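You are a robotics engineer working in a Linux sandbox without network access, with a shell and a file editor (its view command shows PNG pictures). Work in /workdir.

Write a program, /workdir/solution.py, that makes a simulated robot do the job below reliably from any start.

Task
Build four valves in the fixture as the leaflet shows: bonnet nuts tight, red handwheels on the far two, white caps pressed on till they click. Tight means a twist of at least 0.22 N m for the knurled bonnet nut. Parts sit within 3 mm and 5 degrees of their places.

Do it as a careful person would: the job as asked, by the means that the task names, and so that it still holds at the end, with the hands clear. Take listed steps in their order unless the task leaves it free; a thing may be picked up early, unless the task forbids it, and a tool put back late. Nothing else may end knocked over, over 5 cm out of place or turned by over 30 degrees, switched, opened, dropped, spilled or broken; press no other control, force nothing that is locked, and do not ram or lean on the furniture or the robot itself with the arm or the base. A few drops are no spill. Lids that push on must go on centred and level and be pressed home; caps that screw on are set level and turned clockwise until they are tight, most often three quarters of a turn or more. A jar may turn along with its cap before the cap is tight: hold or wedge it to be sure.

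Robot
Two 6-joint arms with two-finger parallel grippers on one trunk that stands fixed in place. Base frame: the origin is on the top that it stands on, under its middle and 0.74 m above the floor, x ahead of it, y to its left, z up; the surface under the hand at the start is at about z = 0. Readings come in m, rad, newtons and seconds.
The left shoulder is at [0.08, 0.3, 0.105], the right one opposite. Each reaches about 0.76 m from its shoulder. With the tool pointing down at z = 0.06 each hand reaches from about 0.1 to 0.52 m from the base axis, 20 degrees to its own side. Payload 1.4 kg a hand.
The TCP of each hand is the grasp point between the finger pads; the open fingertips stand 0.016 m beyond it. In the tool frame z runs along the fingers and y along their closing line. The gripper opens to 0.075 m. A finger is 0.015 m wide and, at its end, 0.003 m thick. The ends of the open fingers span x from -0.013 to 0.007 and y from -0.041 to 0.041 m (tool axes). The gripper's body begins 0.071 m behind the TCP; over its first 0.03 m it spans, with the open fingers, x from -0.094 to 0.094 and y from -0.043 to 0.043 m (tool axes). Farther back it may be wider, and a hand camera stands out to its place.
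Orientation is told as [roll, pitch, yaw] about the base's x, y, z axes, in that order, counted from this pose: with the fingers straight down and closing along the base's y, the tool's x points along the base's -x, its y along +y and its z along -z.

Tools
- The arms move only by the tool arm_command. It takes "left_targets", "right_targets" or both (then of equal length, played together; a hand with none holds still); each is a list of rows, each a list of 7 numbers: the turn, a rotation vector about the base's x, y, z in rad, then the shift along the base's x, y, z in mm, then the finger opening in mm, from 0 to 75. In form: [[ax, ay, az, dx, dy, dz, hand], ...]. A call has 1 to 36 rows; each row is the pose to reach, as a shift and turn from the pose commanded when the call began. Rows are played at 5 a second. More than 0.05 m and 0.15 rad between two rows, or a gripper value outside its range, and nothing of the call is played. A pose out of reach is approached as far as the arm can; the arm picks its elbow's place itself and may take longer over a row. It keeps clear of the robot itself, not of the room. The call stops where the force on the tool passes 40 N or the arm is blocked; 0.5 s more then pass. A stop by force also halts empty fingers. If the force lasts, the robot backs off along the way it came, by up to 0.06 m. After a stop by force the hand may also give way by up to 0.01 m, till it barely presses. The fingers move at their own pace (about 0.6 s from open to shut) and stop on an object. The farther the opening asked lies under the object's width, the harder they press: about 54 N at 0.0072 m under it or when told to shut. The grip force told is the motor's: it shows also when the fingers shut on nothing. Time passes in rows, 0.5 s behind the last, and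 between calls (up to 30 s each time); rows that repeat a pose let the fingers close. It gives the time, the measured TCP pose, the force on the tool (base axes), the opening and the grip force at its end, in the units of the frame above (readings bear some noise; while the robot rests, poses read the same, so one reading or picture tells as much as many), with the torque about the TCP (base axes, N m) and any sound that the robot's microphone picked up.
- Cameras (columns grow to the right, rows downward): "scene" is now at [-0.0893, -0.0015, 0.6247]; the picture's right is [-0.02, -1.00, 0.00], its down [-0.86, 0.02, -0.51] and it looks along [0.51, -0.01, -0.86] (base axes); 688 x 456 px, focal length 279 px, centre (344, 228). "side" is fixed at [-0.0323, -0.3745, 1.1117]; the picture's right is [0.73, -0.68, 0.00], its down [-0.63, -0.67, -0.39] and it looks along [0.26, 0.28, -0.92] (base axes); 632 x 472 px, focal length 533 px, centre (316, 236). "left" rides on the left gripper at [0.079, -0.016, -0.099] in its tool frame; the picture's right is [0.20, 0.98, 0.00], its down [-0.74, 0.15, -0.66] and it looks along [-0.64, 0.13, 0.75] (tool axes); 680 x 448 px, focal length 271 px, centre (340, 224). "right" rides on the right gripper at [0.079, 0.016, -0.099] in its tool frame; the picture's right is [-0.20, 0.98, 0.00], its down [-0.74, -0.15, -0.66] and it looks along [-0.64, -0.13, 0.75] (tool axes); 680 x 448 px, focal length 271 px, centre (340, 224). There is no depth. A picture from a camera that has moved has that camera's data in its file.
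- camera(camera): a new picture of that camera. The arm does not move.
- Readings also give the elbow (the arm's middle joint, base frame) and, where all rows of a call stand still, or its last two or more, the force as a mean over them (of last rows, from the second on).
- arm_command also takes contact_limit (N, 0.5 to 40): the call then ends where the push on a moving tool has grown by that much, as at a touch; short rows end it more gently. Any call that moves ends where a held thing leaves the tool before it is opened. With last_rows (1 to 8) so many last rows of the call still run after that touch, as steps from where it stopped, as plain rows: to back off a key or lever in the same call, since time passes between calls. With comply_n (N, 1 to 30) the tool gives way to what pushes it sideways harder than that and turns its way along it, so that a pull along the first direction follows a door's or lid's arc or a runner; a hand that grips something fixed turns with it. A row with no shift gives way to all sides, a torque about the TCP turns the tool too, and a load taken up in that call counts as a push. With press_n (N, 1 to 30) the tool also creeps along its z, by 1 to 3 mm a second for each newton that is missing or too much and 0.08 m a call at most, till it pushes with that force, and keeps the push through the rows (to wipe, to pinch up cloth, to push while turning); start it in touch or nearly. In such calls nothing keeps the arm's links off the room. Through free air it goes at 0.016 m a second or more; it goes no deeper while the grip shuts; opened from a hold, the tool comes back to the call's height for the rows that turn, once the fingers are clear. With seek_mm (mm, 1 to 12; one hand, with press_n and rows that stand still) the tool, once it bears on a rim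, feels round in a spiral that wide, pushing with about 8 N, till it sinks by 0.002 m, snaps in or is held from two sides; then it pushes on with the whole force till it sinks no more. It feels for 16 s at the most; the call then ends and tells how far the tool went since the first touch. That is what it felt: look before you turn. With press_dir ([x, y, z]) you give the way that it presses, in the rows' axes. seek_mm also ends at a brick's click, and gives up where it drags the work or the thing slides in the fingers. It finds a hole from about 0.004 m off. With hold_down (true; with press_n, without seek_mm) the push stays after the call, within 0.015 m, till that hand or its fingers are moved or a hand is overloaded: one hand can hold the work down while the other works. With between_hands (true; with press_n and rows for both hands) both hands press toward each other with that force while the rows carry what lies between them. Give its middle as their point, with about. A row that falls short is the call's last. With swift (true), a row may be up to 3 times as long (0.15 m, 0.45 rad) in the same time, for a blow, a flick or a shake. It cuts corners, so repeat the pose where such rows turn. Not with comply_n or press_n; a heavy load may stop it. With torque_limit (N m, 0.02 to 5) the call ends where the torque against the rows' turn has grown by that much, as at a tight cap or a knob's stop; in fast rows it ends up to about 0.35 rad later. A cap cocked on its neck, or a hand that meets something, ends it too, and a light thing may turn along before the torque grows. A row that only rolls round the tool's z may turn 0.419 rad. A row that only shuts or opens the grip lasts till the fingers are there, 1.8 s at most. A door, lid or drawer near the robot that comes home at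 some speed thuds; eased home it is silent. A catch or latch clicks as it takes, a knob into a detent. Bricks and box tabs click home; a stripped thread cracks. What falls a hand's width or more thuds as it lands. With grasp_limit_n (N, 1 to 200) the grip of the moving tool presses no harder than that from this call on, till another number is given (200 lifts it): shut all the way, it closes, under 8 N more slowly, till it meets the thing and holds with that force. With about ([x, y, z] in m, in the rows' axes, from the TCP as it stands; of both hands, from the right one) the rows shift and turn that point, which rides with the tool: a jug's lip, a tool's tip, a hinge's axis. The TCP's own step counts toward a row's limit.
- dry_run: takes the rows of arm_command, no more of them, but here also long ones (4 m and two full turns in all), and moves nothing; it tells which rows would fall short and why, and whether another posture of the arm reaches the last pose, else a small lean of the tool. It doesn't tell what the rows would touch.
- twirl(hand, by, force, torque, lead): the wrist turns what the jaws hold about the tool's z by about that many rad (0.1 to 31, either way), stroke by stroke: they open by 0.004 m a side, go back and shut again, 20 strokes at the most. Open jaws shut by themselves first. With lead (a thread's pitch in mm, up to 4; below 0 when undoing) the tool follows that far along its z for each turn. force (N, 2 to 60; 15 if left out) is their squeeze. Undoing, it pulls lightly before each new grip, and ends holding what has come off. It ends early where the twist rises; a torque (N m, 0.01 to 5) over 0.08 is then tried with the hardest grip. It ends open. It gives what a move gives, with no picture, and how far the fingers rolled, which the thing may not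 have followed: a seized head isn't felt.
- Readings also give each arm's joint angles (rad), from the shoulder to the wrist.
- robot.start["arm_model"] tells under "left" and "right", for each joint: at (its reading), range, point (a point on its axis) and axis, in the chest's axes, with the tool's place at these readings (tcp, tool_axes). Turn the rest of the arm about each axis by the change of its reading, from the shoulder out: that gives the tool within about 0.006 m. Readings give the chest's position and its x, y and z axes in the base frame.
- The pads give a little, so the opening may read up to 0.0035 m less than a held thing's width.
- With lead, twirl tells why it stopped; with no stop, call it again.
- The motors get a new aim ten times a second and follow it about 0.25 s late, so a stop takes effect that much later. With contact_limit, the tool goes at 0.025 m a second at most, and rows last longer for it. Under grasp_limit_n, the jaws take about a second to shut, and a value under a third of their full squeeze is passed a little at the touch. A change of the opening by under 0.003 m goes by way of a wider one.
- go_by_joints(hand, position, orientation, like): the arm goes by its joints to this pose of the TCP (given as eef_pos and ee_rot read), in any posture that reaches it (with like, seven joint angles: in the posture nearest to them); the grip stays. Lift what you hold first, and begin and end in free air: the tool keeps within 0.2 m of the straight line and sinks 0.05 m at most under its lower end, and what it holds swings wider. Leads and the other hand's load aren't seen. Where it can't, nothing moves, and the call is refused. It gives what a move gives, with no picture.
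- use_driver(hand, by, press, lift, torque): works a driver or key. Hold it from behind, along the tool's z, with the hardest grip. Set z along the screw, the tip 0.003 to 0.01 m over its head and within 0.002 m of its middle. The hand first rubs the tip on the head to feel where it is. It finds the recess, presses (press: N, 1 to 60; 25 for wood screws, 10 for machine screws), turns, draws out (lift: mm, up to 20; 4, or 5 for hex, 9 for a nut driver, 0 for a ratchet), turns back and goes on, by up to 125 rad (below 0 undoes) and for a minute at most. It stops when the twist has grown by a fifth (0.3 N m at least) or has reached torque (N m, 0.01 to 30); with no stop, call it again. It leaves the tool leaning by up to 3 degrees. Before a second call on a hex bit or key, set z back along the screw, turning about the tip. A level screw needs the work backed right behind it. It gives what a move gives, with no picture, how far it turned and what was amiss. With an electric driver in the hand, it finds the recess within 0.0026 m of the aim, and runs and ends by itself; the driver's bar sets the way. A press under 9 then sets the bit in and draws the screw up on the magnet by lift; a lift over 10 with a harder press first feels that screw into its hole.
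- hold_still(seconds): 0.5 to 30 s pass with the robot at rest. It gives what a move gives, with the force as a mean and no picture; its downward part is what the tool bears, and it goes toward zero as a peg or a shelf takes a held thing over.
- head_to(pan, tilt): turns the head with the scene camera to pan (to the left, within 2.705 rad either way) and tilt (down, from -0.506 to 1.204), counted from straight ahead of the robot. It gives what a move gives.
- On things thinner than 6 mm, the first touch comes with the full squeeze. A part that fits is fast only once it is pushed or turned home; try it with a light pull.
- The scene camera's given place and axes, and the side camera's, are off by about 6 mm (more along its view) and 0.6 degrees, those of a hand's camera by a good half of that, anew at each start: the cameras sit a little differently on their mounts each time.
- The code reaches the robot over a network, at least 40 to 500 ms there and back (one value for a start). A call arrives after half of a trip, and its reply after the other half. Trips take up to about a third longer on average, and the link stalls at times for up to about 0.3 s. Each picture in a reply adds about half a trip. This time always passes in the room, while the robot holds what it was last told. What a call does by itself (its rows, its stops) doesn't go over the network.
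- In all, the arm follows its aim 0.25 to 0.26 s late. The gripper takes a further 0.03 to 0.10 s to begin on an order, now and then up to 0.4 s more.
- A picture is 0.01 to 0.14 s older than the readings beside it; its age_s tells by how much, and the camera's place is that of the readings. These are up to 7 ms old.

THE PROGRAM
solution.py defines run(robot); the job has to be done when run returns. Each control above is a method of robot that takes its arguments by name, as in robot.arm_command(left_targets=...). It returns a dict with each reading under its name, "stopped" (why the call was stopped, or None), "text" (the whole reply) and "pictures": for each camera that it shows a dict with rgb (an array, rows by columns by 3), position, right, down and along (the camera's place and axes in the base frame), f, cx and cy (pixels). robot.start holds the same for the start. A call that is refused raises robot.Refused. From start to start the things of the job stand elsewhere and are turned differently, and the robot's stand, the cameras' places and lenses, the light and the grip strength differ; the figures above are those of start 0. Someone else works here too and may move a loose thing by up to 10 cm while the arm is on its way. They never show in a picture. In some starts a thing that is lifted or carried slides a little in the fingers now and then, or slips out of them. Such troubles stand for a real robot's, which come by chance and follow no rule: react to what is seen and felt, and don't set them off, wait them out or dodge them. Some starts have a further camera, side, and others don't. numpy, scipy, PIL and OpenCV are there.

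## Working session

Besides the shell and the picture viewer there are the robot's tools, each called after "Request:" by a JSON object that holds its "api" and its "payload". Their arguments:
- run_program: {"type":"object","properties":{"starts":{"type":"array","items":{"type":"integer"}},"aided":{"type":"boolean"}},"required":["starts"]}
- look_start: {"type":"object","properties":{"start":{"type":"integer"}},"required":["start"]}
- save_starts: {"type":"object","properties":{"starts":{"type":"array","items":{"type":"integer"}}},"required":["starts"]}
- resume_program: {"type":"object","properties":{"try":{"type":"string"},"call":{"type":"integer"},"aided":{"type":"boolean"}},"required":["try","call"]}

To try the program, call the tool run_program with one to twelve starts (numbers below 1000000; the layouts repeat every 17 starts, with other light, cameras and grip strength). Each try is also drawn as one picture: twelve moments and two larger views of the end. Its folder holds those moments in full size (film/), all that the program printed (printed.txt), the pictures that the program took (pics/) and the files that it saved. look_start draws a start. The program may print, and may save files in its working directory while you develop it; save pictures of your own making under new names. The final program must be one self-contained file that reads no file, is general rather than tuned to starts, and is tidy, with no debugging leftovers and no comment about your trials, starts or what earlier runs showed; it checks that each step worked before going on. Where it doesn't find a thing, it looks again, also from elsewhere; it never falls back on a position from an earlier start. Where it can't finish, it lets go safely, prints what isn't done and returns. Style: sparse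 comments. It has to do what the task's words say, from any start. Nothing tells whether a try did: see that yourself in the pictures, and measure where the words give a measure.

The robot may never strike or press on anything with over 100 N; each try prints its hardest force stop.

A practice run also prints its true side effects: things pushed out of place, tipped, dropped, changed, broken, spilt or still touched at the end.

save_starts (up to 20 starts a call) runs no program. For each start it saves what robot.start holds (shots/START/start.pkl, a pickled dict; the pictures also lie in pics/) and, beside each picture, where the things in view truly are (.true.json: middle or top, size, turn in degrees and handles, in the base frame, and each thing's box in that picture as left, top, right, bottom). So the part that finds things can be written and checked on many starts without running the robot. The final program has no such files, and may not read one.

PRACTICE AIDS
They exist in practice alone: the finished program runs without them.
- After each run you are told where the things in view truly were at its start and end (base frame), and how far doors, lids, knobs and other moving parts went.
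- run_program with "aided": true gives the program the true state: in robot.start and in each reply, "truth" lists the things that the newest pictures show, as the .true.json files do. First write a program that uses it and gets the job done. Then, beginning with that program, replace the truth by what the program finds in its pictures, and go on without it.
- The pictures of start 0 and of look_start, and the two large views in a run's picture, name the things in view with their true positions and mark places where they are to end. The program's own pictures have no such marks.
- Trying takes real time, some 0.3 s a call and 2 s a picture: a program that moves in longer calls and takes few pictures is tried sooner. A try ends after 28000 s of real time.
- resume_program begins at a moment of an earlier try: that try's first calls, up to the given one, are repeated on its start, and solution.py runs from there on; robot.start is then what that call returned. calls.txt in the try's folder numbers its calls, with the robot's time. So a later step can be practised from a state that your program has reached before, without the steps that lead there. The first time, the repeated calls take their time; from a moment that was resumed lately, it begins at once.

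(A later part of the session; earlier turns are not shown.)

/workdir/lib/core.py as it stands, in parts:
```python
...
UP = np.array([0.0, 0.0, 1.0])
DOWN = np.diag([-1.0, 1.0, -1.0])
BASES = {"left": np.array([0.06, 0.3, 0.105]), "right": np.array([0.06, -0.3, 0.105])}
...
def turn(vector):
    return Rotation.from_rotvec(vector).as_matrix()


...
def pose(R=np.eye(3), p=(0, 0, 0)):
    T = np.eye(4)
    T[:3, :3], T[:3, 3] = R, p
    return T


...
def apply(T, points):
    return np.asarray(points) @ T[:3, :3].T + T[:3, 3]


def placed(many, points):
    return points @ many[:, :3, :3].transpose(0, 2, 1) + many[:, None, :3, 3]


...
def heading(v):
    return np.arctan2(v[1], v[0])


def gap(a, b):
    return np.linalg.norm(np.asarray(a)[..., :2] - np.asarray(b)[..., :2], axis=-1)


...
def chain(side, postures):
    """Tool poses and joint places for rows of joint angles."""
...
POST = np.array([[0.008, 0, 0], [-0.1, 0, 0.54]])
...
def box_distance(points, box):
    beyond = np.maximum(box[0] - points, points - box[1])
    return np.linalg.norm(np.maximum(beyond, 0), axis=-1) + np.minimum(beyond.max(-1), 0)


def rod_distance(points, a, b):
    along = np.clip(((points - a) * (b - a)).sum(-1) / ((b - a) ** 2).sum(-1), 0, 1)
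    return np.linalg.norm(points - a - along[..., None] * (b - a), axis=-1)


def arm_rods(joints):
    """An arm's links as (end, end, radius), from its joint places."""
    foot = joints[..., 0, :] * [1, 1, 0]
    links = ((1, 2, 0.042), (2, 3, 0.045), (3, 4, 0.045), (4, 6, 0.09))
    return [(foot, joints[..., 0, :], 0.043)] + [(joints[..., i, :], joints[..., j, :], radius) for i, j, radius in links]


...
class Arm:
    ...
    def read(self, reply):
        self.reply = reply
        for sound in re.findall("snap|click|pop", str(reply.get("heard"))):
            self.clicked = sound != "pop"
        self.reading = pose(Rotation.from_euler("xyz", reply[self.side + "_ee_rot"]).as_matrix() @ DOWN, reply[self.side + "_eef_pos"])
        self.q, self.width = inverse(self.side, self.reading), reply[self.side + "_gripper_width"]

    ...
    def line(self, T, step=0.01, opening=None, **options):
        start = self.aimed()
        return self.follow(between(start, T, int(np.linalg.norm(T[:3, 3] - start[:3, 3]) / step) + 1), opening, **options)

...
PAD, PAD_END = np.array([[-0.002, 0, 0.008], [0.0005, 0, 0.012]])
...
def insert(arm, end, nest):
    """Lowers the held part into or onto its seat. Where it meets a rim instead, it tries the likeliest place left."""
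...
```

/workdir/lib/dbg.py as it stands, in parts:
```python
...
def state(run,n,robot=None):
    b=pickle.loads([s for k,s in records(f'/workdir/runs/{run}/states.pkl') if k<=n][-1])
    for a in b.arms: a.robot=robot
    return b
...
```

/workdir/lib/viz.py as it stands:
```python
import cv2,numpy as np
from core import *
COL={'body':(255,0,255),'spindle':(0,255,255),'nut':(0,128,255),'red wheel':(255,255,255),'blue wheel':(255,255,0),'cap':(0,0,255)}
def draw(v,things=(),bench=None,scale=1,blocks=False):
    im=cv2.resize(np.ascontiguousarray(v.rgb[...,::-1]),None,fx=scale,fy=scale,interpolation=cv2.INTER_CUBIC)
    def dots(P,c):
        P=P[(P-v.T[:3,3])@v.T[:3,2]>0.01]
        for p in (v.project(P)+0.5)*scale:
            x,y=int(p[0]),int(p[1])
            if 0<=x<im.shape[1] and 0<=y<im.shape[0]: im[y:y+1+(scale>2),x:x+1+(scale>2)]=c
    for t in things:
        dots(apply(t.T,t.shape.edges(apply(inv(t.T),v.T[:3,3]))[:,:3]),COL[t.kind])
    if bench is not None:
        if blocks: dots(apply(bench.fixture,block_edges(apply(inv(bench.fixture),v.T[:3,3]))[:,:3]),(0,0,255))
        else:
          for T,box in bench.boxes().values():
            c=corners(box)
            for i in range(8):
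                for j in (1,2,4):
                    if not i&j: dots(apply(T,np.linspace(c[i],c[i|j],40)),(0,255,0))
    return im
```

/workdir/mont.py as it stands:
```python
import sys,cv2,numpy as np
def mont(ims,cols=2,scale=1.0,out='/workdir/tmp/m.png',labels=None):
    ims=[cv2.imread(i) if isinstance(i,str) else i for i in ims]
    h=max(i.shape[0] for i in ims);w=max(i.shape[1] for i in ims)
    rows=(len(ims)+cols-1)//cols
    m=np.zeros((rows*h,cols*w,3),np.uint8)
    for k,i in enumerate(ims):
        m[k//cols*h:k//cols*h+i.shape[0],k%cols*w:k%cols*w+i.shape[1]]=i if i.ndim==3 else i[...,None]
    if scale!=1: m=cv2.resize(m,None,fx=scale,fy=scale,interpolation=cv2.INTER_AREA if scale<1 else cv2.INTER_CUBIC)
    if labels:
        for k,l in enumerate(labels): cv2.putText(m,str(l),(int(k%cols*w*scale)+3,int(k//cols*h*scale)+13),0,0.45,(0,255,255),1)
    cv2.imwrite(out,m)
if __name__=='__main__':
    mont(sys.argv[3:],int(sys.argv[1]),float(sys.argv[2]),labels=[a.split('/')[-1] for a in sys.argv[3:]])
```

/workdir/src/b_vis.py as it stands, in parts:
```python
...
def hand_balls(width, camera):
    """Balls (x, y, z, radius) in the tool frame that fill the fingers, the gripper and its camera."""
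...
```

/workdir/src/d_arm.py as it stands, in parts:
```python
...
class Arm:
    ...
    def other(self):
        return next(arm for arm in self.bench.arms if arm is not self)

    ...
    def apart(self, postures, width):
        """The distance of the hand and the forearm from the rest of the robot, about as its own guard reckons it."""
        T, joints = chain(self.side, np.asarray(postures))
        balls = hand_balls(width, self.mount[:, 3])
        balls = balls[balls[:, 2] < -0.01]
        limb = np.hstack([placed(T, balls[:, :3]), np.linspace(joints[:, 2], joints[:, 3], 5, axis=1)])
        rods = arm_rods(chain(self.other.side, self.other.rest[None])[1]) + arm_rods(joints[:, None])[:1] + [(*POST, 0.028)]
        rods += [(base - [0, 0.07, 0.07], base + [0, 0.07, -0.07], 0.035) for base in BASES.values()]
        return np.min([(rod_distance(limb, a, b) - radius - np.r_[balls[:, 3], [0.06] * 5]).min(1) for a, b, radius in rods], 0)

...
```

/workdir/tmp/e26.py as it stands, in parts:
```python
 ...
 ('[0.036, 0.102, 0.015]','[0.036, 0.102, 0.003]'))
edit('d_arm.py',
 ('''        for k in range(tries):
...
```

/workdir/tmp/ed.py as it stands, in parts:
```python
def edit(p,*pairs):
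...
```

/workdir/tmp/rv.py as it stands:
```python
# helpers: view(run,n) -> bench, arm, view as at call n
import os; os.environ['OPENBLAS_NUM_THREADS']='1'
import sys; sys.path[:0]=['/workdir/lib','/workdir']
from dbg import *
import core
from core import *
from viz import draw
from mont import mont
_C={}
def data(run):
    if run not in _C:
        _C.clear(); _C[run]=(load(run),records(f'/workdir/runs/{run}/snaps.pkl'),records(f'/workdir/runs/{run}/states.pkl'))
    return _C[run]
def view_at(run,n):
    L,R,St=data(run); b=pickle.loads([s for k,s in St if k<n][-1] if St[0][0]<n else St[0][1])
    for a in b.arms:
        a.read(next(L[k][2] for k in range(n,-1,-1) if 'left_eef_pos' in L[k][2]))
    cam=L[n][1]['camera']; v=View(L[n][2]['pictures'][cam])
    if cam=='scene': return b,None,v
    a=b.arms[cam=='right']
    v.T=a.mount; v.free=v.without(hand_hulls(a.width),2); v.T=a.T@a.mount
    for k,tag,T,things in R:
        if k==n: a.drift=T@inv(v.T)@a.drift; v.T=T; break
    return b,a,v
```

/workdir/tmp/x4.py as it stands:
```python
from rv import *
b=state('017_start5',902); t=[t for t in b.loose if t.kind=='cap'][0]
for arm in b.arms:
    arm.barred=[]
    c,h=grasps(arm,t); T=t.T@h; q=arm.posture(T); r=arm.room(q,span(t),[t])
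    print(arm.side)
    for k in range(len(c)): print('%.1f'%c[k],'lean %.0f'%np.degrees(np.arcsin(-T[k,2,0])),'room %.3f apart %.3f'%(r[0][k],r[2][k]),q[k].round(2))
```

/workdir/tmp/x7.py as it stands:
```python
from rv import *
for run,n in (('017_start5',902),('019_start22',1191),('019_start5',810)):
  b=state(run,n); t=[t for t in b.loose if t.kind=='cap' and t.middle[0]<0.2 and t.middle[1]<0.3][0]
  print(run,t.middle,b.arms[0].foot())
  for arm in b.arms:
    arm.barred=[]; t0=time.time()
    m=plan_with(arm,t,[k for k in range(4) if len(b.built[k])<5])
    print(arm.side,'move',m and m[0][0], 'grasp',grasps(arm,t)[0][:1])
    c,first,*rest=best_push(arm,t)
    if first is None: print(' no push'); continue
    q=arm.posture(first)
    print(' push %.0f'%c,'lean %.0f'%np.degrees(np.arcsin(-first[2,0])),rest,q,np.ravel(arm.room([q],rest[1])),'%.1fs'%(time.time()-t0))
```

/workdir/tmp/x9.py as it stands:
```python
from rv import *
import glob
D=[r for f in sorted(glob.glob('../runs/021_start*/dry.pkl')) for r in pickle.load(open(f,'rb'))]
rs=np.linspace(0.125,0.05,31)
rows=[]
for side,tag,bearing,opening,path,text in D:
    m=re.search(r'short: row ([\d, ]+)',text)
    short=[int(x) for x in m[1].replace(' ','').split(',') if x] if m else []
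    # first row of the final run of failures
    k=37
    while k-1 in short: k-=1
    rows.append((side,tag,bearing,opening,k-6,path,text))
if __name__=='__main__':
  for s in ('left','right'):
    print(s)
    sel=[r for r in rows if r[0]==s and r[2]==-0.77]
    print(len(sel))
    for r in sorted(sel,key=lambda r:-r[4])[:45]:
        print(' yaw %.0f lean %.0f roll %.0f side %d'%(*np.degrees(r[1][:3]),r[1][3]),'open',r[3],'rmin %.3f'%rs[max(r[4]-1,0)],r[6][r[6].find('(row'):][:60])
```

View /workdir/tmp/m.png

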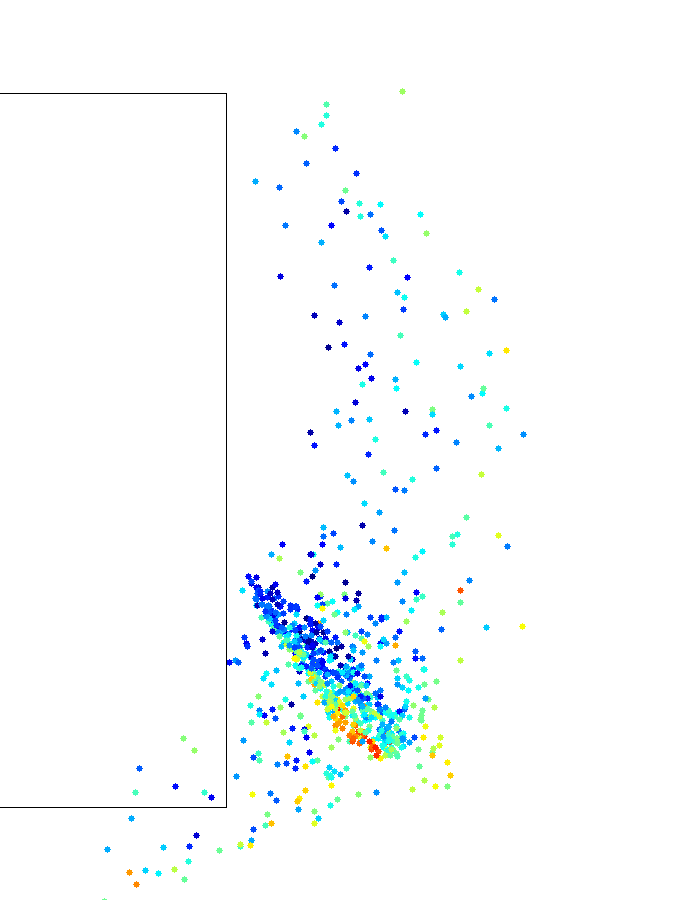

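```bash
cd /workdir/tmp; cat > x10.py <<'EOF'
from x9 import *
B=[r for r in rows if 4<r[4]<31 and "robot's body" in r[6]]
T=np.array([r[5][r[4]] for r in B]); T0=np.array([r[5][r[4]-4] for r in B]); W=np.array([r[3] for r in B]); base=BASES['left']*[1,1,0]
cam=np.array([0.079,0,0])
def obst(P,p):
    x,y,z=np.abs(P[...,0]),np.abs(P[...,1]),P[...,2]
    side=np.maximum((y-p[1])*np.cos(p[6])+z*np.sin(p[6]),z-p[2]); out=x-p[0]
    return np.hypot(np.maximum(side,0),np.maximum(out,0))+np.minimum(np.maximum(side,out),0)
def dist(p,T,zcut):
    d=np.zeros(len(B))
    for w in set(W):
        balls=hand_balls(w*p[4]+p[5],cam)[:-1]; balls=balls[balls[:,2]<zcut]
        d[W==w]=(obst(placed(T[W==w],balls[:,:3])-base,p)-balls[:,3]).min(1)
    return d-p[3]
def model(p,zcut):
    d,d0=dist(p,T,zcut),dist(p,T0,zcut)
    return d/np.clip((d0-d)/0.01,0.15,1)
if __name__=='__main__':
  for zcut in (1,0,-0.02,-0.04,-0.06):
    f=least_squares(lambda p:model(p,zcut),[0.036,0.1,0.06,0.01,0.5,0.001,0.5],loss='soft_l1',f_scale=0.002,x_scale=[.01,.01,.01,.01,.3,.01,.3],bounds=([0,0,0,0.002,0,0,0],[.1,.15,.2,.08,1,.1,1.4]))
    print(zcut,f.x,np.percentile(f.fun*1000,[2,10,25,50,75,90,98]))
  # free spheres
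  def dist2(p,T):
    S=p[7:].reshape(-1,4); P=np.concatenate([placed(T,S[:,:3]*[1,s,1])+s*(T[:,:3,1]*W[:,None]/2*p[4])[:,None]*(np.arange(len(S))<1)[:,None] for s in (1,-1)],1)
    return (obst(P-base,np.r_[0.036,p[1:7]])-np.tile(S[:,3],2)).min(1)
  def model2(p):
    d,d0=dist2(p,T),dist2(p,T0); return d/np.clip((d0-d)/0.01,0.15,1)
  rng=np.random.default_rng(0)
  for K in (1,2,2,3,3,3):
    p0=np.r_[0.036,0.1,0.06,0,0.3,0,0.5,(np.array([[0,0.01,-0.01,0.02],[-0.02,0.02,-0.07,0.04],[-0.06,0.02,-0.07,0.03]])[:K]+rng.normal(0,0.005,(K,4))).ravel()]
    f=least_squares(model2,p0,loss='soft_l1',f_scale=0.002,x_scale=np.r_[.01,.01,.01,.01,.3,.01,.3,[.01]*4*K],max_nfev=100)
    print(K,f.x,np.percentile(f.fun*1000,[2,10,25,50,75,90,98]))
EOF
python3 x10.py
```

```text
1 [0.015 0.044 0.064 0.038 0.258 0.032 0.333] [-30.293 -20.28  -10.38    0.095  11.289  17.957  28.543]
0 [0.01  0.052 0.109 0.047 0.23  0.034 0.568] [-23.996 -17.366  -9.434   0.264  11.716  19.252  29.653]
-0.02 [0.015 0.04  0.    0.069 0.214 0.003 0.853] [-22.602 -15.052  -7.503   1.048  12.106  21.015  28.609]
-0.04 [0.048 0.109 0.036 0.035 0.046 0.    1.05 ] [-24.328 -16.412  -8.532   1.915  12.455  21.295  30.66 ]
-0.06 [0.055 0.13  0.044 0.036 0.086 0.    0.998] [-27.377 -16.649  -8.3     2.482  13.607  22.019  34.295]
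1 [ 0.036  0.099  1.078 -1.194  1.194 -0.16   0.921 -0.012 -0.021 -0.036  0.049] [-18.754 -13.257  -7.217   0.031   9.611  20.824  34.128]
2 [ 0.036  0.04   0.098  0.013  0.111  0.011 -0.635  0.014  0.035 -0.021  0.015 -0.031  0.009 -0.03   0.017] [-30.938 -13.827  -5.676   0.308   6.047  15.389  26.825]
2 [ 0.036  0.083  0.105 -0.     0.52   0.     0.784 -0.005  0.007 -0.01   0.028 -0.019  0.009 -0.059  0.068] [-22.955 -14.973  -8.86    0.358  10.204  19.954  31.587]
3 [ 0.036  0.097  0.118 -0.024  1.01  -0.081  1.03  -0.017 -0.018 -0.042  0.059 -0.017  0.017 -0.069  0.038 -0.066  0.014 -0.096  0.004] [-19.115 -13.505  -7.141   0.178  10.211  20.701  32.992]
3 [ 0.036  0.095  0.065 -0.005  0.971  0.004  1.052 -0.017 -0.017 -0.042  0.06  -0.041  0.003 -0.066  0.051 -0.054  0.042 -0.059  0.055] [-19.892 -13.88   -7.212   0.037   9.972  20.472  32.542]
3 [ 0.036  0.097  0.069  0.077  1.012 -0.05   1.029 -0.017 -0.018 -0.042  0.059 -0.02   0.059 -0.093  0.023 -0.055  0.025 -0.084  0.023] [-19.07  -13.507  -7.116   0.178  10.192  20.67   32.996]
```

```bash
cd /workdir/tmp; cat > x11.py <<'EOF'
from x9 import *
im=np.full((1000,1500,3),255,np.uint8)
for r in rows:
    if r[0]!='left' or r[2]!=-0.77: continue
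    yaw,lean,roll,side=r[1]
    if side: continue
    v=rs[max(r[4]-1,0)]*1000
    c=cv2.applyColorMap(np.uint8([[np.clip((v-50)*3.4,0,255)]]),cv2.COLORMAP_JET)[0,0]*0.8
    cv2.putText(im,'%.0f'%v,(int(750+yaw*480),int(100+(0.1-lean)*500+500*(roll<0))-70),0,0.5,c.tolist(),1+(abs(roll)<0.2),cv2.LINE_AA)
cv2.line(im,(750,0),(750,1000),(0,0,0));cv2.line(im,(0,480),(1500,480),(0,0,0))
cv2.imwrite('m.png',im)
EOF
python3 x11.py
```

```text
(no output)
```

View /workdir/tmp/m.png

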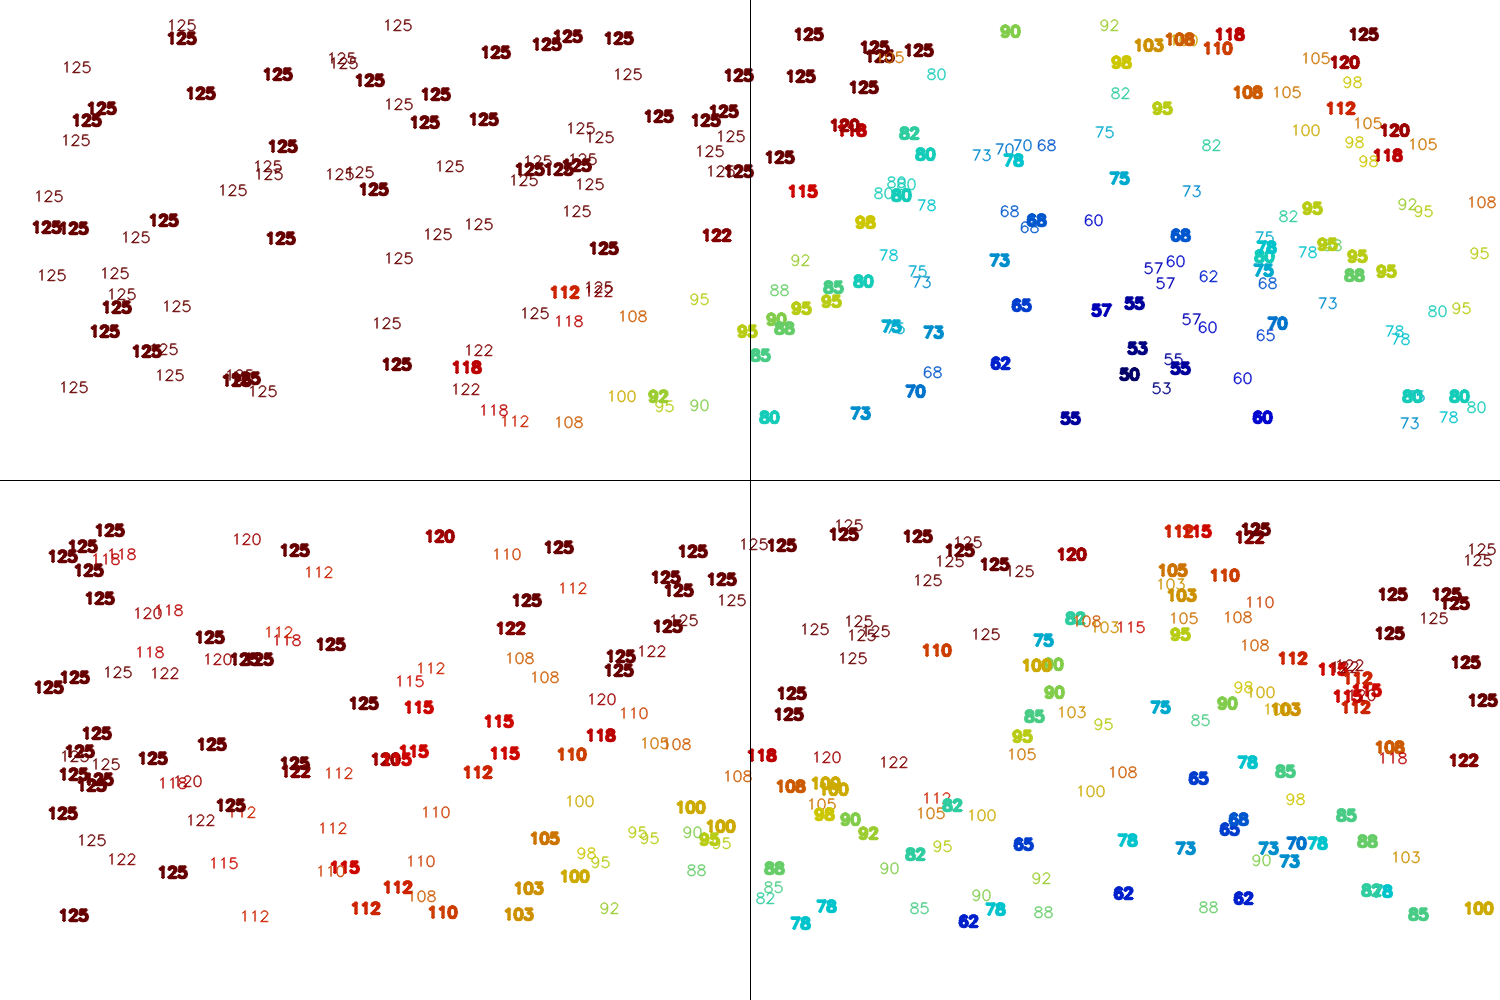

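```bash
cd /workdir/tmp; sed -i "s/W=np.array(\[r\[3\] for r in B\])/W=np.array([0.075 if r[0]=='left' else 0.01 for r in B])/" x10.py; python3 x10.py
```

```text
1 [0.006 0.065 0.047 0.037 0.962 0.    0.   ] [-19.094 -13.02   -5.322   0.154   5.845  20.676  33.043]
0 [0.011 0.066 0.038 0.036 0.966 0.    0.015] [-12.367  -8.32   -3.815  -0.165   7.809  20.442  33.811]
-0.02 [0.    0.057 0.023 0.059 0.844 0.    0.108] [-12.924  -9.293  -5.679   0.054  11.532  18.672  36.366]
-0.04 [0.014 0.103 0.065 0.049 0.677 0.    0.923] [-17.362 -10.857  -6.532   0.108   9.41   24.771  40.607]
-0.06 [0.032 0.089 0.028 0.062 0.201 0.    0.935] [-28.219 -15.625  -8.943   1.506  12.464  22.83   34.474]
1 [ 0.036  0.094  0.06   0.     0.953  0.     0.491 -0.007 -0.005 -0.019  0.031] [-16.211 -11.348  -6.411   0.13    7.791  16.272  32.027]
2 [ 0.036  0.091  0.063  0.     0.914 -0.     0.457 -0.006 -0.005 -0.021  0.032 -0.024  0.012 -0.071  0.043] [-15.524 -11.475  -6.564   0.371   7.655  16.208  30.974]
2 [ 0.036  0.096  0.062  0.     0.91   0.     0.484 -0.007 -0.005 -0.022  0.032 -0.027  0.006 -0.067  0.042] [-16.303 -11.391  -6.384   0.343   7.682  15.999  32.216]
3 [ 0.036  0.093  0.061 -0.     1.004  0.     0.436 -0.008 -0.005 -0.025  0.033 -0.016  0.019 -0.074  0.035 -0.06   0.021 -0.076  0.027] [-14.402 -10.421  -6.728   0.103   8.131  16.541  32.686]
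3 [ 0.036  0.093  0.037  0.     0.964 -0.     0.412 -0.009 -0.005 -0.024  0.034 -0.034  0.003 -0.061  0.048 -0.065  0.029 -0.079  0.013] [-15.902 -11.349  -7.063  -0.337   8.428  16.506  31.888]
3 [ 0.036  0.095  0.062 -0.     0.911 -0.     0.606 -0.007 -0.005 -0.018  0.032 -0.012  0.026 -0.068  0.034 -0.059  0.022 -0.077  0.03 ] [-17.175 -12.294  -6.614   0.5     7.778  16.253  30.959]
```

```bash
cd /workdir/tmp; cat > x12.py <<'EOF'
from x9 import *
from scipy.optimize import minimize
P=[];Y=[];W=[];S=[]
for r in rows:
    for k in range(0,31,3):
        if r[4]>=0 or k>10: P.append(r[5][k]); Y.append(k<r[4]); W.append(0.075 if r[0]=='left' else 0.01)
P,Y,W=map(np.array,(P,Y,W)); base=BASES['left']*[1,1,0]; print(len(P),Y.mean())
cam=np.array([0.079,0,0]); pts=np.zeros((len(P),len(hand_balls(0,cam)),3),np.float32)
for w in set(W): pts[W==w]=placed(P[W==w],hand_balls(w,cam)[:,:3])-base
balls=hand_balls(0,cam)
def score(d,name):
    f=minimize(lambda p:np.logaddexp(0,-(2*Y-1)*(d*100-p[0])*p[1]).mean(),[2,2])
    print(name,'loss %.4f thr %.1f'%(f.fun,f.x[0]*10),' admitted share by d:',[ '%d:%.2f'%(a,Y[(d*1000>=a)&(d*1000<a+4)].mean()) for a in range(0,44,4) if ((d*1000>=a)&(d*1000<a+4)).any()])
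def run(zcut,camera):
    m=balls[:,2]<zcut; m[-1]=camera; p=pts[:,m]; r=balls[m,3]
    col=lambda R:(rod_distance(p,np.zeros(3),UP*0.105)-R-r).min(1)
    cap=lambda y,z,R:(rod_distance(p,np.array([0,-y,z]),np.array([0,y,z]))-R-r).min(1)
    box=lambda x,y,z:(box_distance(p,np.array([[-x,-y,-1],[x,y,z]]))-r).min(1)
    print('--',zcut,camera)
    score(np.minimum(col(.043),cap(.07,.035,.035)),'old')
    for a in ((.036,.1,.067),(.036,.1,.045),(.036,.085,.067),(.036,.1,.1)): score(box(*a),'box %s'%(a,))
    score(cap(.07,.035,.035),'cap'); score(cap(.1,.035,.035),'cap.1');score(cap(.1,.06,.035),'cap.1 hi')
for z in (1,-0.01,-0.04):
    for c in (True,False): run(z,c)
EOF
python3 x12.py
```

```text
15744 0.29776422764227645
-- 1 True
old loss 0.2073 thr 8.4  admitted share by d: ['0:0.22', '4:0.33', '8:0.52', '12:0.76', '16:0.84', '20:0.92', '24:0.97', '28:0.99', '32:1.00', '36:1.00', '40:1.00']
box (0.036, 0.1, 0.067) loss 0.3124 thr 10.8  admitted share by d: ['0:0.38', '4:0.55', '8:0.63', '12:0.66', '16:0.74', '20:0.77', '24:0.81', '28:0.86', '32:0.87', '36:0.90', '40:0.82']
box (0.036, 0.1, 0.045) loss 0.3239 thr 13.3  admitted share by d: ['0:0.25', '4:0.39', '8:0.53', '12:0.64', '16:0.73', '20:0.76', '24:0.81', '28:0.86', '32:0.89', '36:0.89', '40:0.88']
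box (0.036, 0.085, 0.067) loss 0.3153 thr 13.9  admitted share by d: ['0:0.24', '4:0.46', '8:0.57', '12:0.61', '16:0.71', '20:0.72', '24:0.79', '28:0.81', '32:0.83', '36:0.89', '40:0.81']
box (0.036, 0.1, 0.1) loss 0.3010 thr 5.8  admitted share by d: ['0:0.46', '4:0.55', '8:0.63', '12:0.68', '16:0.80', '20:0.87', '24:0.91', '28:0.91', '32:0.94', '36:0.93', '40:0.97']
cap loss 0.2919 thr 18.2  admitted share by d: ['0:0.07', '4:0.17', '8:0.35', '12:0.56', '16:0.66', '20:0.70', '24:0.74', '28:0.81', '32:0.82', '36:0.88', '40:0.87']
cap.1 loss 0.3179 thr 14.6  admitted share by d: ['0:0.21', '4:0.34', '8:0.46', '12:0.62', '16:0.67', '20:0.73', '24:0.78', '28:0.85', '32:0.86', '36:0.90', '40:0.88']
cap.1 hi loss 0.3122 thr 13.8  admitted share by d: ['0:0.25', '4:0.36', '8:0.41', '12:0.53', '16:0.62', '20:0.74', '24:0.78', '28:0.82', '32:0.87', '36:0.89', '40:0.93']
-- 1 False
old loss 0.2718 thr 14.9  admitted share by d: ['0:0.13', '4:0.23', '8:0.41', '12:0.64', '16:0.71', '20:0.77', '24:0.84', '28:0.85', '32:0.86', '36:0.90', '40:0.88']
box (0.036, 0.1, 0.067) loss 0.3176 thr 11.1  admitted share by d: ['0:0.37', '4:0.54', '8:0.63', '12:0.66', '16:0.74', '20:0.77', '24:0.82', '28:0.87', '32:0.88', '36:0.91', '40:0.86']
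box (0.036, 0.1, 0.045) loss 0.3243 thr 13.4  admitted share by d: ['0:0.24', '4:0.39', '8:0.53', '12:0.64', '16:0.73', '20:0.76', '24:0.81', '28:0.86', '32:0.89', '36:0.89', '40:0.88']
box (0.036, 0.085, 0.067) loss 0.3218 thr 14.2  admitted share by d: ['0:0.23', '4:0.46', '8:0.57', '12:0.62', '16:0.71', '20:0.73', '24:0.80', '28:0.83', '32:0.84', '36:0.88', '40:0.83']
box (0.036, 0.1, 0.1) loss 0.3316 thr 9.1  admitted share by d: ['0:0.44', '4:0.56', '8:0.63', '12:0.64', '16:0.73', '20:0.77', '24:0.82', '28:0.87', '32:0.88', '36:0.89', '40:0.86']
cap loss 0.3006 thr 18.7  admitted share by d: ['0:0.07', '4:0.16', '8:0.34', '12:0.56', '16:0.66', '20:0.70', '24:0.77', '28:0.81', '32:0.82', '36:0.87', '40:0.85']
cap.1 loss 0.3199 thr 15.1  admitted share by d: ['0:0.19', '4:0.32', '8:0.45', '12:0.61', '16:0.67', '20:0.73', '24:0.80', '28:0.84', '32:0.87', '36:0.90', '40:0.89']
cap.1 hi loss 0.3181 thr 16.5  admitted share by d: ['0:0.22', '4:0.32', '8:0.40', '12:0.50', '16:0.58', '20:0.69', '24:0.76', '28:0.82', '32:0.85', '36:0.87', '40:0.91']
-- -0.01 True
old loss 0.1985 thr 11.0  admitted share by d: ['0:0.14', '4:0.21', '8:0.39', '12:0.66', '16:0.78', '20:0.89', '24:0.95', '28:0.98', '32:0.99', '36:1.00', '40:1.00']
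box (0.036, 0.1, 0.067) loss 0.2988 thr 15.6  admitted share by d: ['0:0.21', '4:0.36', '8:0.49', '12:0.56', '16:0.64', '20:0.72', '24:0.77', '28:0.82', '32:0.86', '36:0.85', '40:0.85']
box (0.036, 0.1, 0.045) loss 0.3049 thr 18.3  admitted share by d: ['0:0.08', '4:0.19', '8:0.37', '12:0.54', '16:0.64', '20:0.71', '24:0.76', '28:0.82', '32:0.88', '36:0.85', '40:0.90']
box (0.036, 0.085, 0.067) loss 0.2951 thr 19.0  admitted share by d: ['0:0.06', '4:0.25', '8:0.41', '12:0.50', '16:0.58', '20:0.66', '24:0.74', '28:0.78', '32:0.80', '36:0.84', '40:0.82']
box (0.036, 0.1, 0.1) loss 0.3065 thr 10.2  admitted share by d: ['0:0.31', '4:0.37', '8:0.50', '12:0.59', '16:0.71', '20:0.80', '24:0.86', '28:0.87', '32:0.92', '36:0.93', '40:0.97']
cap loss 0.2742 thr 21.6  admitted share by d: ['0:0.00', '4:0.04', '8:0.16', '12:0.46', '16:0.58', '20:0.64', '24:0.70', '28:0.80', '32:0.79', '36:0.85', '40:0.85']
cap.1 loss 0.3114 thr 17.9  admitted share by d: ['0:0.15', '4:0.21', '8:0.33', '12:0.53', '16:0.59', '20:0.66', '24:0.75', '28:0.83', '32:0.82', '36:0.86', '40:0.87']
cap.1 hi loss 0.3129 thr 14.2  admitted share by d: ['0:0.24', '4:0.36', '8:0.41', '12:0.52', '16:0.61', '20:0.73', '24:0.77', '28:0.82', '32:0.86', '36:0.86', '40:0.92']
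-- -0.01 False
old loss 0.2570 thr 18.5  admitted share by d: ['0:0.05', '4:0.11', '8:0.26', '12:0.54', '16:0.65', '20:0.73', '24:0.78', '28:0.82', '32:0.83', '36:0.88', '40:0.87']
box (0.036, 0.1, 0.067) loss 0.3041 thr 15.9  admitted share by d: ['0:0.21', '4:0.36', '8:0.49', '12:0.56', '16:0.64', '20:0.72', '24:0.78', '28:0.82', '32:0.86', '36:0.86', '40:0.89']
box (0.036, 0.1, 0.045) loss 0.3050 thr 18.4  admitted share by d: ['0:0.08', '4:0.19', '8:0.37', '12:0.54', '16:0.63', '20:0.71', '24:0.76', '28:0.82', '32:0.88', '36:0.85', '40:0.90']
box (0.036, 0.085, 0.067) loss 0.3020 thr 19.4  admitted share by d: ['0:0.06', '4:0.24', '8:0.42', '12:0.50', '16:0.58', '20:0.66', '24:0.74', '28:0.80', '32:0.81', '36:0.84', '40:0.84']
box (0.036, 0.1, 0.1) loss 0.3266 thr 14.3  admitted share by d: ['0:0.27', '4:0.37', '8:0.48', '12:0.53', '16:0.62', '20:0.71', '24:0.79', '28:0.82', '32:0.87', '36:0.84', '40:0.89']
cap loss 0.2828 thr 22.1  admitted share by d: ['0:0.00', '4:0.03', '8:0.15', '12:0.46', '16:0.58', '20:0.64', '24:0.73', '28:0.80', '32:0.79', '36:0.85', '40:0.83']
cap.1 loss 0.3126 thr 18.4  admitted share by d: ['0:0.13', '4:0.20', '8:0.32', '12:0.52', '16:0.59', '20:0.67', '24:0.76', '28:0.83', '32:0.82', '36:0.86', '40:0.88']
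cap.1 hi loss 0.3180 thr 17.0  admitted share by d: ['0:0.22', '4:0.32', '8:0.41', '12:0.49', '16:0.56', '20:0.68', '24:0.75', '28:0.81', '32:0.84', '36:0.84', '40:0.89']
-- -0.04 True
old loss 0.2429 thr 16.7  admitted share by d: ['0:0.12', '4:0.15', '8:0.22', '12:0.36', '16:0.49', '20:0.66', '24:0.80', '28:0.91', '32:0.97', '36:0.98', '40:1.00']
box (0.036, 0.1, 0.067) loss 0.3162 thr 21.9  admitted share by d: ['0:0.12', '4:0.20', '8:0.29', '12:0.39', '16:0.45', '20:0.54', '24:0.67', '28:0.77', '32:0.81', '36:0.82', '40:0.82']
box (0.036, 0.1, 0.045) loss 0.3598 thr 31.8  admitted share by d: ['0:0.02', '4:0.04', '8:0.06', '12:0.13', '16:0.19', '20:0.29', '24:0.40', '28:0.46', '32:0.65', '36:0.75', '40:0.78']
box (0.036, 0.085, 0.067) loss 0.3163 thr 25.8  admitted share by d: ['0:0.05', '4:0.14', '8:0.23', '12:0.29', '16:0.34', '20:0.46', '24:0.58', '28:0.68', '32:0.71', '36:0.75', '40:0.79']
box (0.036, 0.1, 0.1) loss 0.3288 thr 14.0  admitted share by d: ['0:0.28', '4:0.31', '8:0.38', '12:0.46', '16:0.53', '20:0.67', '24:0.79', '28:0.83', '32:0.88', '36:0.90', '40:0.96']
cap loss 0.2938 thr 31.9  admitted share by d: ['0:0.00', '4:0.01', '8:0.02', '12:0.10', '16:0.23', '20:0.32', '24:0.41', '28:0.53', '32:0.63', '36:0.72', '40:0.78']
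cap.1 loss 0.3385 thr 27.6  admitted share by d: ['0:0.09', '4:0.14', '8:0.17', '12:0.26', '16:0.34', '20:0.42', '24:0.49', '28:0.58', '32:0.68', '36:0.76', '40:0.79']
cap.1 hi loss 0.3269 thr 17.2  admitted share by d: ['0:0.25', '4:0.32', '8:0.39', '12:0.46', '16:0.53', '20:0.58', '24:0.70', '28:0.77', '32:0.83', '36:0.82', '40:0.85']
-- -0.04 False
old loss 0.2822 thr 26.8  admitted share by d: ['0:0.03', '4:0.04', '8:0.08', '12:0.19', '16:0.35', '20:0.50', '24:0.61', '28:0.68', '32:0.76', '36:0.75', '40:0.79']
box (0.036, 0.1, 0.067) loss 0.3214 thr 22.3  admitted share by d: ['0:0.12', '4:0.20', '8:0.29', '12:0.39', '16:0.45', '20:0.54', '24:0.68', '28:0.78', '32:0.81', '36:0.82', '40:0.85']
box (0.036, 0.1, 0.045) loss 0.3596 thr 31.9  admitted share by d: ['0:0.02', '4:0.04', '8:0.06', '12:0.13', '16:0.19', '20:0.29', '24:0.40', '28:0.46', '32:0.65', '36:0.76', '40:0.78']
box (0.036, 0.085, 0.067) loss 0.3227 thr 26.4  admitted share by d: ['0:0.05', '4:0.14', '8:0.23', '12:0.29', '16:0.34', '20:0.47', '24:0.58', '28:0.69', '32:0.72', '36:0.75', '40:0.81']
box (0.036, 0.1, 0.1) loss 0.3366 thr 19.4  admitted share by d: ['0:0.23', '4:0.30', '8:0.33', '12:0.39', '16:0.42', '20:0.58', '24:0.71', '28:0.78', '32:0.82', '36:0.81', '40:0.86']
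cap loss 0.3034 thr 33.0  admitted share by d: ['0:0.00', '4:0.00', '8:0.02', '12:0.10', '16:0.23', '20:0.32', '24:0.42', '28:0.52', '32:0.64', '36:0.71', '40:0.77']
cap.1 loss 0.3390 thr 28.5  admitted share by d: ['0:0.07', '4:0.12', '8:0.16', '12:0.25', '16:0.34', '20:0.42', '24:0.50', '28:0.57', '32:0.68', '36:0.76', '40:0.79']
cap.1 hi loss 0.3287 thr 20.5  admitted share by d: ['0:0.22', '4:0.28', '8:0.39', '12:0.42', '16:0.48', '20:0.52', '24:0.67', '28:0.77', '32:0.80', '36:0.81', '40:0.82']
```

```bash
cd /workdir/tmp; sed -i '/^for z in (1,-0.01,-0.04):/,$d' x12.py; cat >> x12.py <<'EOF'
for zcut in (0,-0.01,-0.02):
    m=balls[:,2]<zcut; p=pts[:,m]; r=balls[m,3].astype(np.float32); x,y,z=p[...,0],np.abs(p[...,1]),p[...,2]
    def d_of(v):
        col=np.sqrt(x*x+y*y+(z-np.clip(z,v[0],v[1]))**2)-v[2]
        cap=np.sqrt(x*x+np.maximum(y-v[3],0)**2+(z-v[4])**2)-v[5]
        return (np.minimum(col,cap)-r).min(1)
    f=minimize(lambda v:np.logaddexp(0,-(2*Y-1)*(d_of(v/100)*100-1.1)*v[6]).mean(),[5,10.5,4.3,7,3.5,3.5,2],method='Nelder-Mead',options=dict(maxfev=500))
    print(zcut,f.x*10); score(d_of(f.x/100),'fit')
EOF
time python3 x12.py
```

```text
15744 0.29776422764227645
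0 [81.377 80.408 50.091 71.491 42.346 34.911 21.393]
fit loss 0.1743 thr 11.0  admitted share by d: ['0:0.09', '4:0.21', '8:0.51', '12:0.76', '16:0.84', '20:0.88', '24:0.92', '28:0.96', '32:0.98', '36:0.98', '40:1.00']
-0.01 [83.123 81.537 50.005 70.694 40.408 36.609 20.589]
fit loss 0.1769 thr 11.0  admitted share by d: ['0:0.09', '4:0.23', '8:0.53', '12:0.75', '16:0.83', '20:0.88', '24:0.91', '28:0.94', '32:0.98', '36:0.98', '40:1.00']
-0.02 [92.354 83.086 50.126 71.694 41.641 38.17  19.242]
fit loss 0.1857 thr 11.0  admitted share by d: ['0:0.11', '4:0.27', '8:0.53', '12:0.72', '16:0.81', '20:0.88', '24:0.90', '28:0.94', '32:0.98', '36:0.99', '40:1.00']
real	0m20.424s
user	0m20.269s
sys	0m0.117s
```

```bash
cd /workdir; cat > tmp/e27.py <<'EOF'
import sys; sys.path.insert(0,'/workdir/tmp'); from ed import edit
edit('d_arm.py',
 ('''        rods = arm_rods(chain(self.other.side, self.other.rest[None])[1]) + arm_rods(joints[:, None])[:1] + [(*POST, 0.028)]
        rods += [(base - [0, 0.07, 0.07], base + [0, 0.07, -0.07], 0.035) for base in BASES.values()]
''','''        rods = arm_rods(chain(self.other.side, self.other.rest[None])[1])[1:] + [(*POST, 0.028)]
        for base in BASES.values():
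            rods += [(base - 0.025 * UP, base, 0.046), (base - [0, 0.07, 0.065], base + [0, 0.07, -0.065], 0.036)]
'''))
EOF
python3 tmp/e27.py; python3 build.py; cd tmp; sed -i "s/'room %.3f apart/'yaw %.0f'%np.degrees(heading(-T[k,:,0])),'room %.3f apart/" x4.py; python3 x4.py; python3 x7.py
```

```text
left
60.3 lean -39 yaw 15 room 0.014 apart 0.020 [-0.08  0.2   0.85 -0.33 -0.21  0.25]
66.8 lean -34 yaw 15 room 0.014 apart 0.017 [-0.1   0.09  0.89 -0.36 -0.19  0.29]
74.5 lean -28 yaw 15 room 0.014 apart 0.015 [-0.12 -0.03  0.92 -0.37 -0.17  0.32]
83.2 lean -23 yaw 15 room 0.013 apart 0.012 [-0.15 -0.15  0.96 -0.39 -0.15  0.37]
98.8 lean -17 yaw 15 room 0.011 apart 0.008 [-0.19 -0.27  0.99 -0.4  -0.13  0.42]
right
017_start5 [0.116 0.254 0.008] [0.059 0.308 0.   ]
left move 97.72261979504174 grasp [60.285]
 push 129 lean -28 [array([ 0.01 , -0.059, -0.   ]), 0.002] [-0.216  0.04   0.895 -0.351 -0.033  0.4  ] [0.002 0.004 0.018] 1.6s
right move [] grasp []
 no push
019_start22 [0.108 0.25  0.007] [0.051 0.305 0.   ]
left move 96.75748982229912 grasp [57.616]
 push 123 lean -28 [array([ 0.01 , -0.059, -0.   ]), 0.002] [-0.215  0.046  0.894 -0.356 -0.038  0.401] [0.003 0.004 0.019] 1.7s
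right move 153.30231002291896 grasp [116.717]
 no push
019_start5 [0.104 0.247 0.007] [0.059 0.307 0.   ]
left move 114.91311487907291 grasp [77.478]
 push 193 lean -28 [array([ 0.01 , -0.059, -0.   ]), 0.002] [-0.272 -0.001  0.937 -0.362 -0.061  0.45 ] [0.003 0.004 0.007] 1.4s
right move [] grasp []
 no push
```

```bash
cd /workdir/tmp; cat > x13.py <<'EOF'
from rv import *
for run,a,z in (('019_start5',773,835),('019_start22',1191,1225),('017_start5',902,925)):
  L,R,St=data(run); b=state(run,a); print(run,b.arms[0].errors)
  for n in range(a,z+1):
    name,kw,o=L[n]
    if name=='arm_command':
        for arm in b.arms: arm.read(o)
    if name!='dry_run' or 'left_targets' not in kw: continue
    arm=b.arms[0]; row=np.array(kw['left_targets'][-1]); T=pose(turn(row[:3])@arm.reading[:3,:3],arm.reading[:3,3]+row[3:6]/1000)
    p=apply(T,PAD_END)-BASES['left']*[1,1,0]; e=Rotation.from_matrix(T[:3,:3]@DOWN).as_euler('ZYX',True)
    print(n,'r %.3f bearing %.2f z %.3f'%(gap(p,(0,0)),heading(p),p[2]),'absyaw %.0f lean %.0f roll %.0f'%(e[0],-e[1],e[2]),'w %.0f'%(arm.width*1000),o['text'][:110])
EOF
python3 x13.py
```

```text
019_start5 [ 0.002 -0.025  0.004  0.001  0.008  0.004  0.002  0.011 -0.002 -0.029 -0.008  0.007]
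774 r 0.070 bearing -0.77 z 0.022 absyaw -1 lean -48 roll 0 w 35 every row is in reach
777 r 0.071 bearing -0.77 z 0.022 absyaw -1 lean -48 roll 0 w 35 every row is in reach
789 r 0.230 bearing -0.85 z 0.142 absyaw 36 lean 1 roll -4 w 12 left hand would fall short: row 1, 2, 3 (row 1: the arm would meet the robot's body; short by 0.017 m and 0.05
790 r 0.230 bearing -0.85 z 0.142 absyaw 36 lean 1 roll -4 w 12 every row is in reach
811 r 0.069 bearing -1.00 z 0.024 absyaw -0 lean -48 roll 1 w 35 left hand would fall short: row 18 (row 18: the arm would meet the robot's body; short by 0.021 m and 0.07 rad
812 r 0.068 bearing -1.01 z 0.023 absyaw -0 lean -42 roll 1 w 35 left hand would fall short: row 18 (row 18: the arm would meet the robot's body; short by 0.024 m and 0.07 rad
813 r 0.068 bearing -1.01 z 0.022 absyaw -0 lean -37 roll 1 w 35 left hand would fall short: row 18, 19 (row 18: the arm would meet the robot's body; short by 0.004 m and 0.0 
814 r 0.067 bearing -1.01 z 0.021 absyaw -0 lean -31 roll 1 w 35 left hand would fall short: row 18, 19 (row 18: the arm would meet the robot's body; short by 0.016 m and 0.0 
815 r 0.067 bearing -1.01 z 0.020 absyaw -0 lean -25 roll 1 w 35 left hand would fall short: row 14, 15, 16, 17, 18 (row 14: the arm would meet the robot's body; short by 0.00
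816 r 0.066 bearing -1.01 z 0.019 absyaw -0 lean -20 roll 1 w 35 left hand would fall short: row 13, 14, 15, 16, 17, 18 (row 13: the arm would meet the robot's body; short by 
832 r 0.051 bearing -0.72 z 0.016 absyaw 0 lean -31 roll 17 w 35 left hand would fall short: row 17, 18 (row 17: the arm would meet the robot's body; short by 0.013 m and 0.01
833 r 0.051 bearing -0.76 z 0.015 absyaw 31 lean -30 roll 18 w 35 left hand would fall short: row 16, 17, 18, 19, 20, 21 (row 16: the arm would meet the robot's body; short by 
019_start22 [ 0.003 -0.023 -0.004 -0.007  0.004  0.004 -0.001  0.008  0.001 -0.035 -0.007  0.012]
1192 r 0.070 bearing -0.81 z 0.019 absyaw -1 lean -42 roll -0 w 30 every row is in reach
1195 r 0.072 bearing -0.81 z 0.023 absyaw -1 lean -48 roll -0 w 35 every row is in reach
1206 r 0.226 bearing -0.94 z 0.138 absyaw 32 lean 1 roll -3 w 41 every row is in reach
1211 r 0.068 bearing -0.73 z 0.019 absyaw 2 lean -43 roll 3 w 41 every row is in reach
1216 r 0.228 bearing -0.58 z 0.137 absyaw 51 lean 1 roll -3 w 35 every row is in reach
1221 r 0.068 bearing -0.73 z 0.019 absyaw 2 lean -42 roll 3 w 35 every row is in reach
017_start5 [-0.001 -0.027  0.002  0.002  0.008  0.004  0.001  0.011 -0.001 -0.03  -0.007  0.008]
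905 r 0.069 bearing -0.86 z 0.017 absyaw 15 lean -25 roll 1 w 29 left hand would fall short: row 13, 14, 15, 16, 17, 18, 19 (row 13: the arm would meet the robot's body; short
906 r 0.069 bearing -0.86 z 0.017 absyaw 15 lean -25 roll 1 w 29 left hand would fall short: row 12, 13, 14, 15, 16, 17, 18, 19, 20, 21, 22 (row 12: the arm would meet the rob
907 r 0.069 bearing -0.86 z 0.017 absyaw 15 lean -25 roll 1 w 29 left hand would fall short: row 13, 14, 15, 16, 17, 18, 19 (row 13: the arm would meet the robot's body; short
908 r 0.069 bearing -0.86 z 0.017 absyaw 15 lean -25 roll 1 w 29 left hand would fall short: row 14, 15, 16, 17, 18, 19, 20 (row 14: the arm would meet the robot's body; short
909 r 0.069 bearing -0.86 z 0.017 absyaw 15 lean -25 roll 1 w 29 left hand would fall short: row 15, 16, 17, 18, 19, 20, 21 (row 15: the arm would meet the robot's body; short
910 r 0.069 bearing -0.86 z 0.017 absyaw 15 lean -25 roll 1 w 29 left hand would fall short: row 18, 19, 20, 21, 22, 23, 24 (row 18: the arm would meet the robot's body; short
911 r 0.069 bearing -0.86 z 0.017 absyaw 15 lean -25 roll 1 w 29 left hand would fall short: row 23, 24, 25, 26, 27, 28, 29 (row 23: the arm would meet the robot's body; short
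912 r 0.069 bearing -0.86 z 0.017 absyaw 15 lean -25 roll 1 w 29 left hand would fall short: row 21, 22, 23, 24, 25, 26, 27 (row 21: the arm would meet the robot's body; short
913 r 0.069 bearing -0.86 z 0.017 absyaw 15 lean -25 roll 1 w 29 left hand would fall short: row 21, 22, 23, 24, 25, 26, 27 (row 21: the arm would meet the robot's body; short
914 r 0.069 bearing -0.86 z 0.017 absyaw 15 lean -25 roll 1 w 29 left hand would fall short: row 17, 18, 19, 20, 21 (row 17: the arm would meet the robot's body; short by 0.02
915 r 0.069 bearing -0.86 z 0.019 absyaw 15 lean -31 roll 1 w 29 left hand would fall short: row 13, 14, 15, 16, 17, 18, 19 (row 13: the arm would meet the robot's body; short
916 r 0.069 bearing -0.86 z 0.019 absyaw 15 lean -31 roll 1 w 29 left hand would fall short: row 13, 14, 15, 16, 17, 18, 19, 20, 21, 22 (row 13: the arm would meet the robot's
917 r 0.069 bearing -0.86 z 0.019 absyaw 15 lean -31 roll 1 w 29 left hand would fall short: row 13, 14, 15, 16, 17, 18, 19 (row 13: the arm would meet the robot's body; short
918 r 0.069 bearing -0.86 z 0.019 absyaw 15 lean -31 roll 1 w 29 left hand would fall short: row 14, 15, 16, 17, 18, 19, 20 (row 14: the arm would meet the robot's body; short
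919 r 0.069 bearing -0.86 z 0.019 absyaw 15 lean -31 roll 1 w 29 left hand would fall short: row 15, 16, 17, 18, 19, 20, 21 (row 15: the arm would meet the robot's body; short
920 r 0.069 bearing -0.86 z 0.019 absyaw 15 lean -31 roll 1 w 29 left hand would fall short: row 18, 19, 20, 21, 22, 23, 24 (row 18: the arm would meet the robot's body; short
921 r 0.069 bearing -0.86 z 0.019 absyaw 15 lean -31 roll 1 w 29 left hand would fall short: row 24, 25, 26, 27, 28, 29 (row 24: the arm would meet the robot's body; short by 
922 r 0.070 bearing -0.86 z 0.020 absyaw 15 lean -37 roll 1 w 29 left hand would fall short: row 13, 14, 15, 16, 17, 18, 19 (row 13: the arm would meet the robot's body; short
923 r 0.070 bearing -0.86 z 0.020 absyaw 15 lean -37 roll 1 w 29 left hand would fall short: row 13, 14, 15, 16, 17, 18, 19, 20, 21, 22 (row 13: the arm would meet the robot's
924 r 0.070 bearing -0.86 z 0.020 absyaw 15 lean -37 roll 1 w 29 left hand would fall short: row 13, 14, 15, 16, 17, 18, 19 (row 13: the arm would meet the robot's body; short
925 r 0.070 bearing -0.86 z 0.020 absyaw 15 lean -37 roll 1 w 29 left hand would fall short: row 14, 15, 16, 17, 18, 19, 20 (row 14: the arm would meet the robot's body; short
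```

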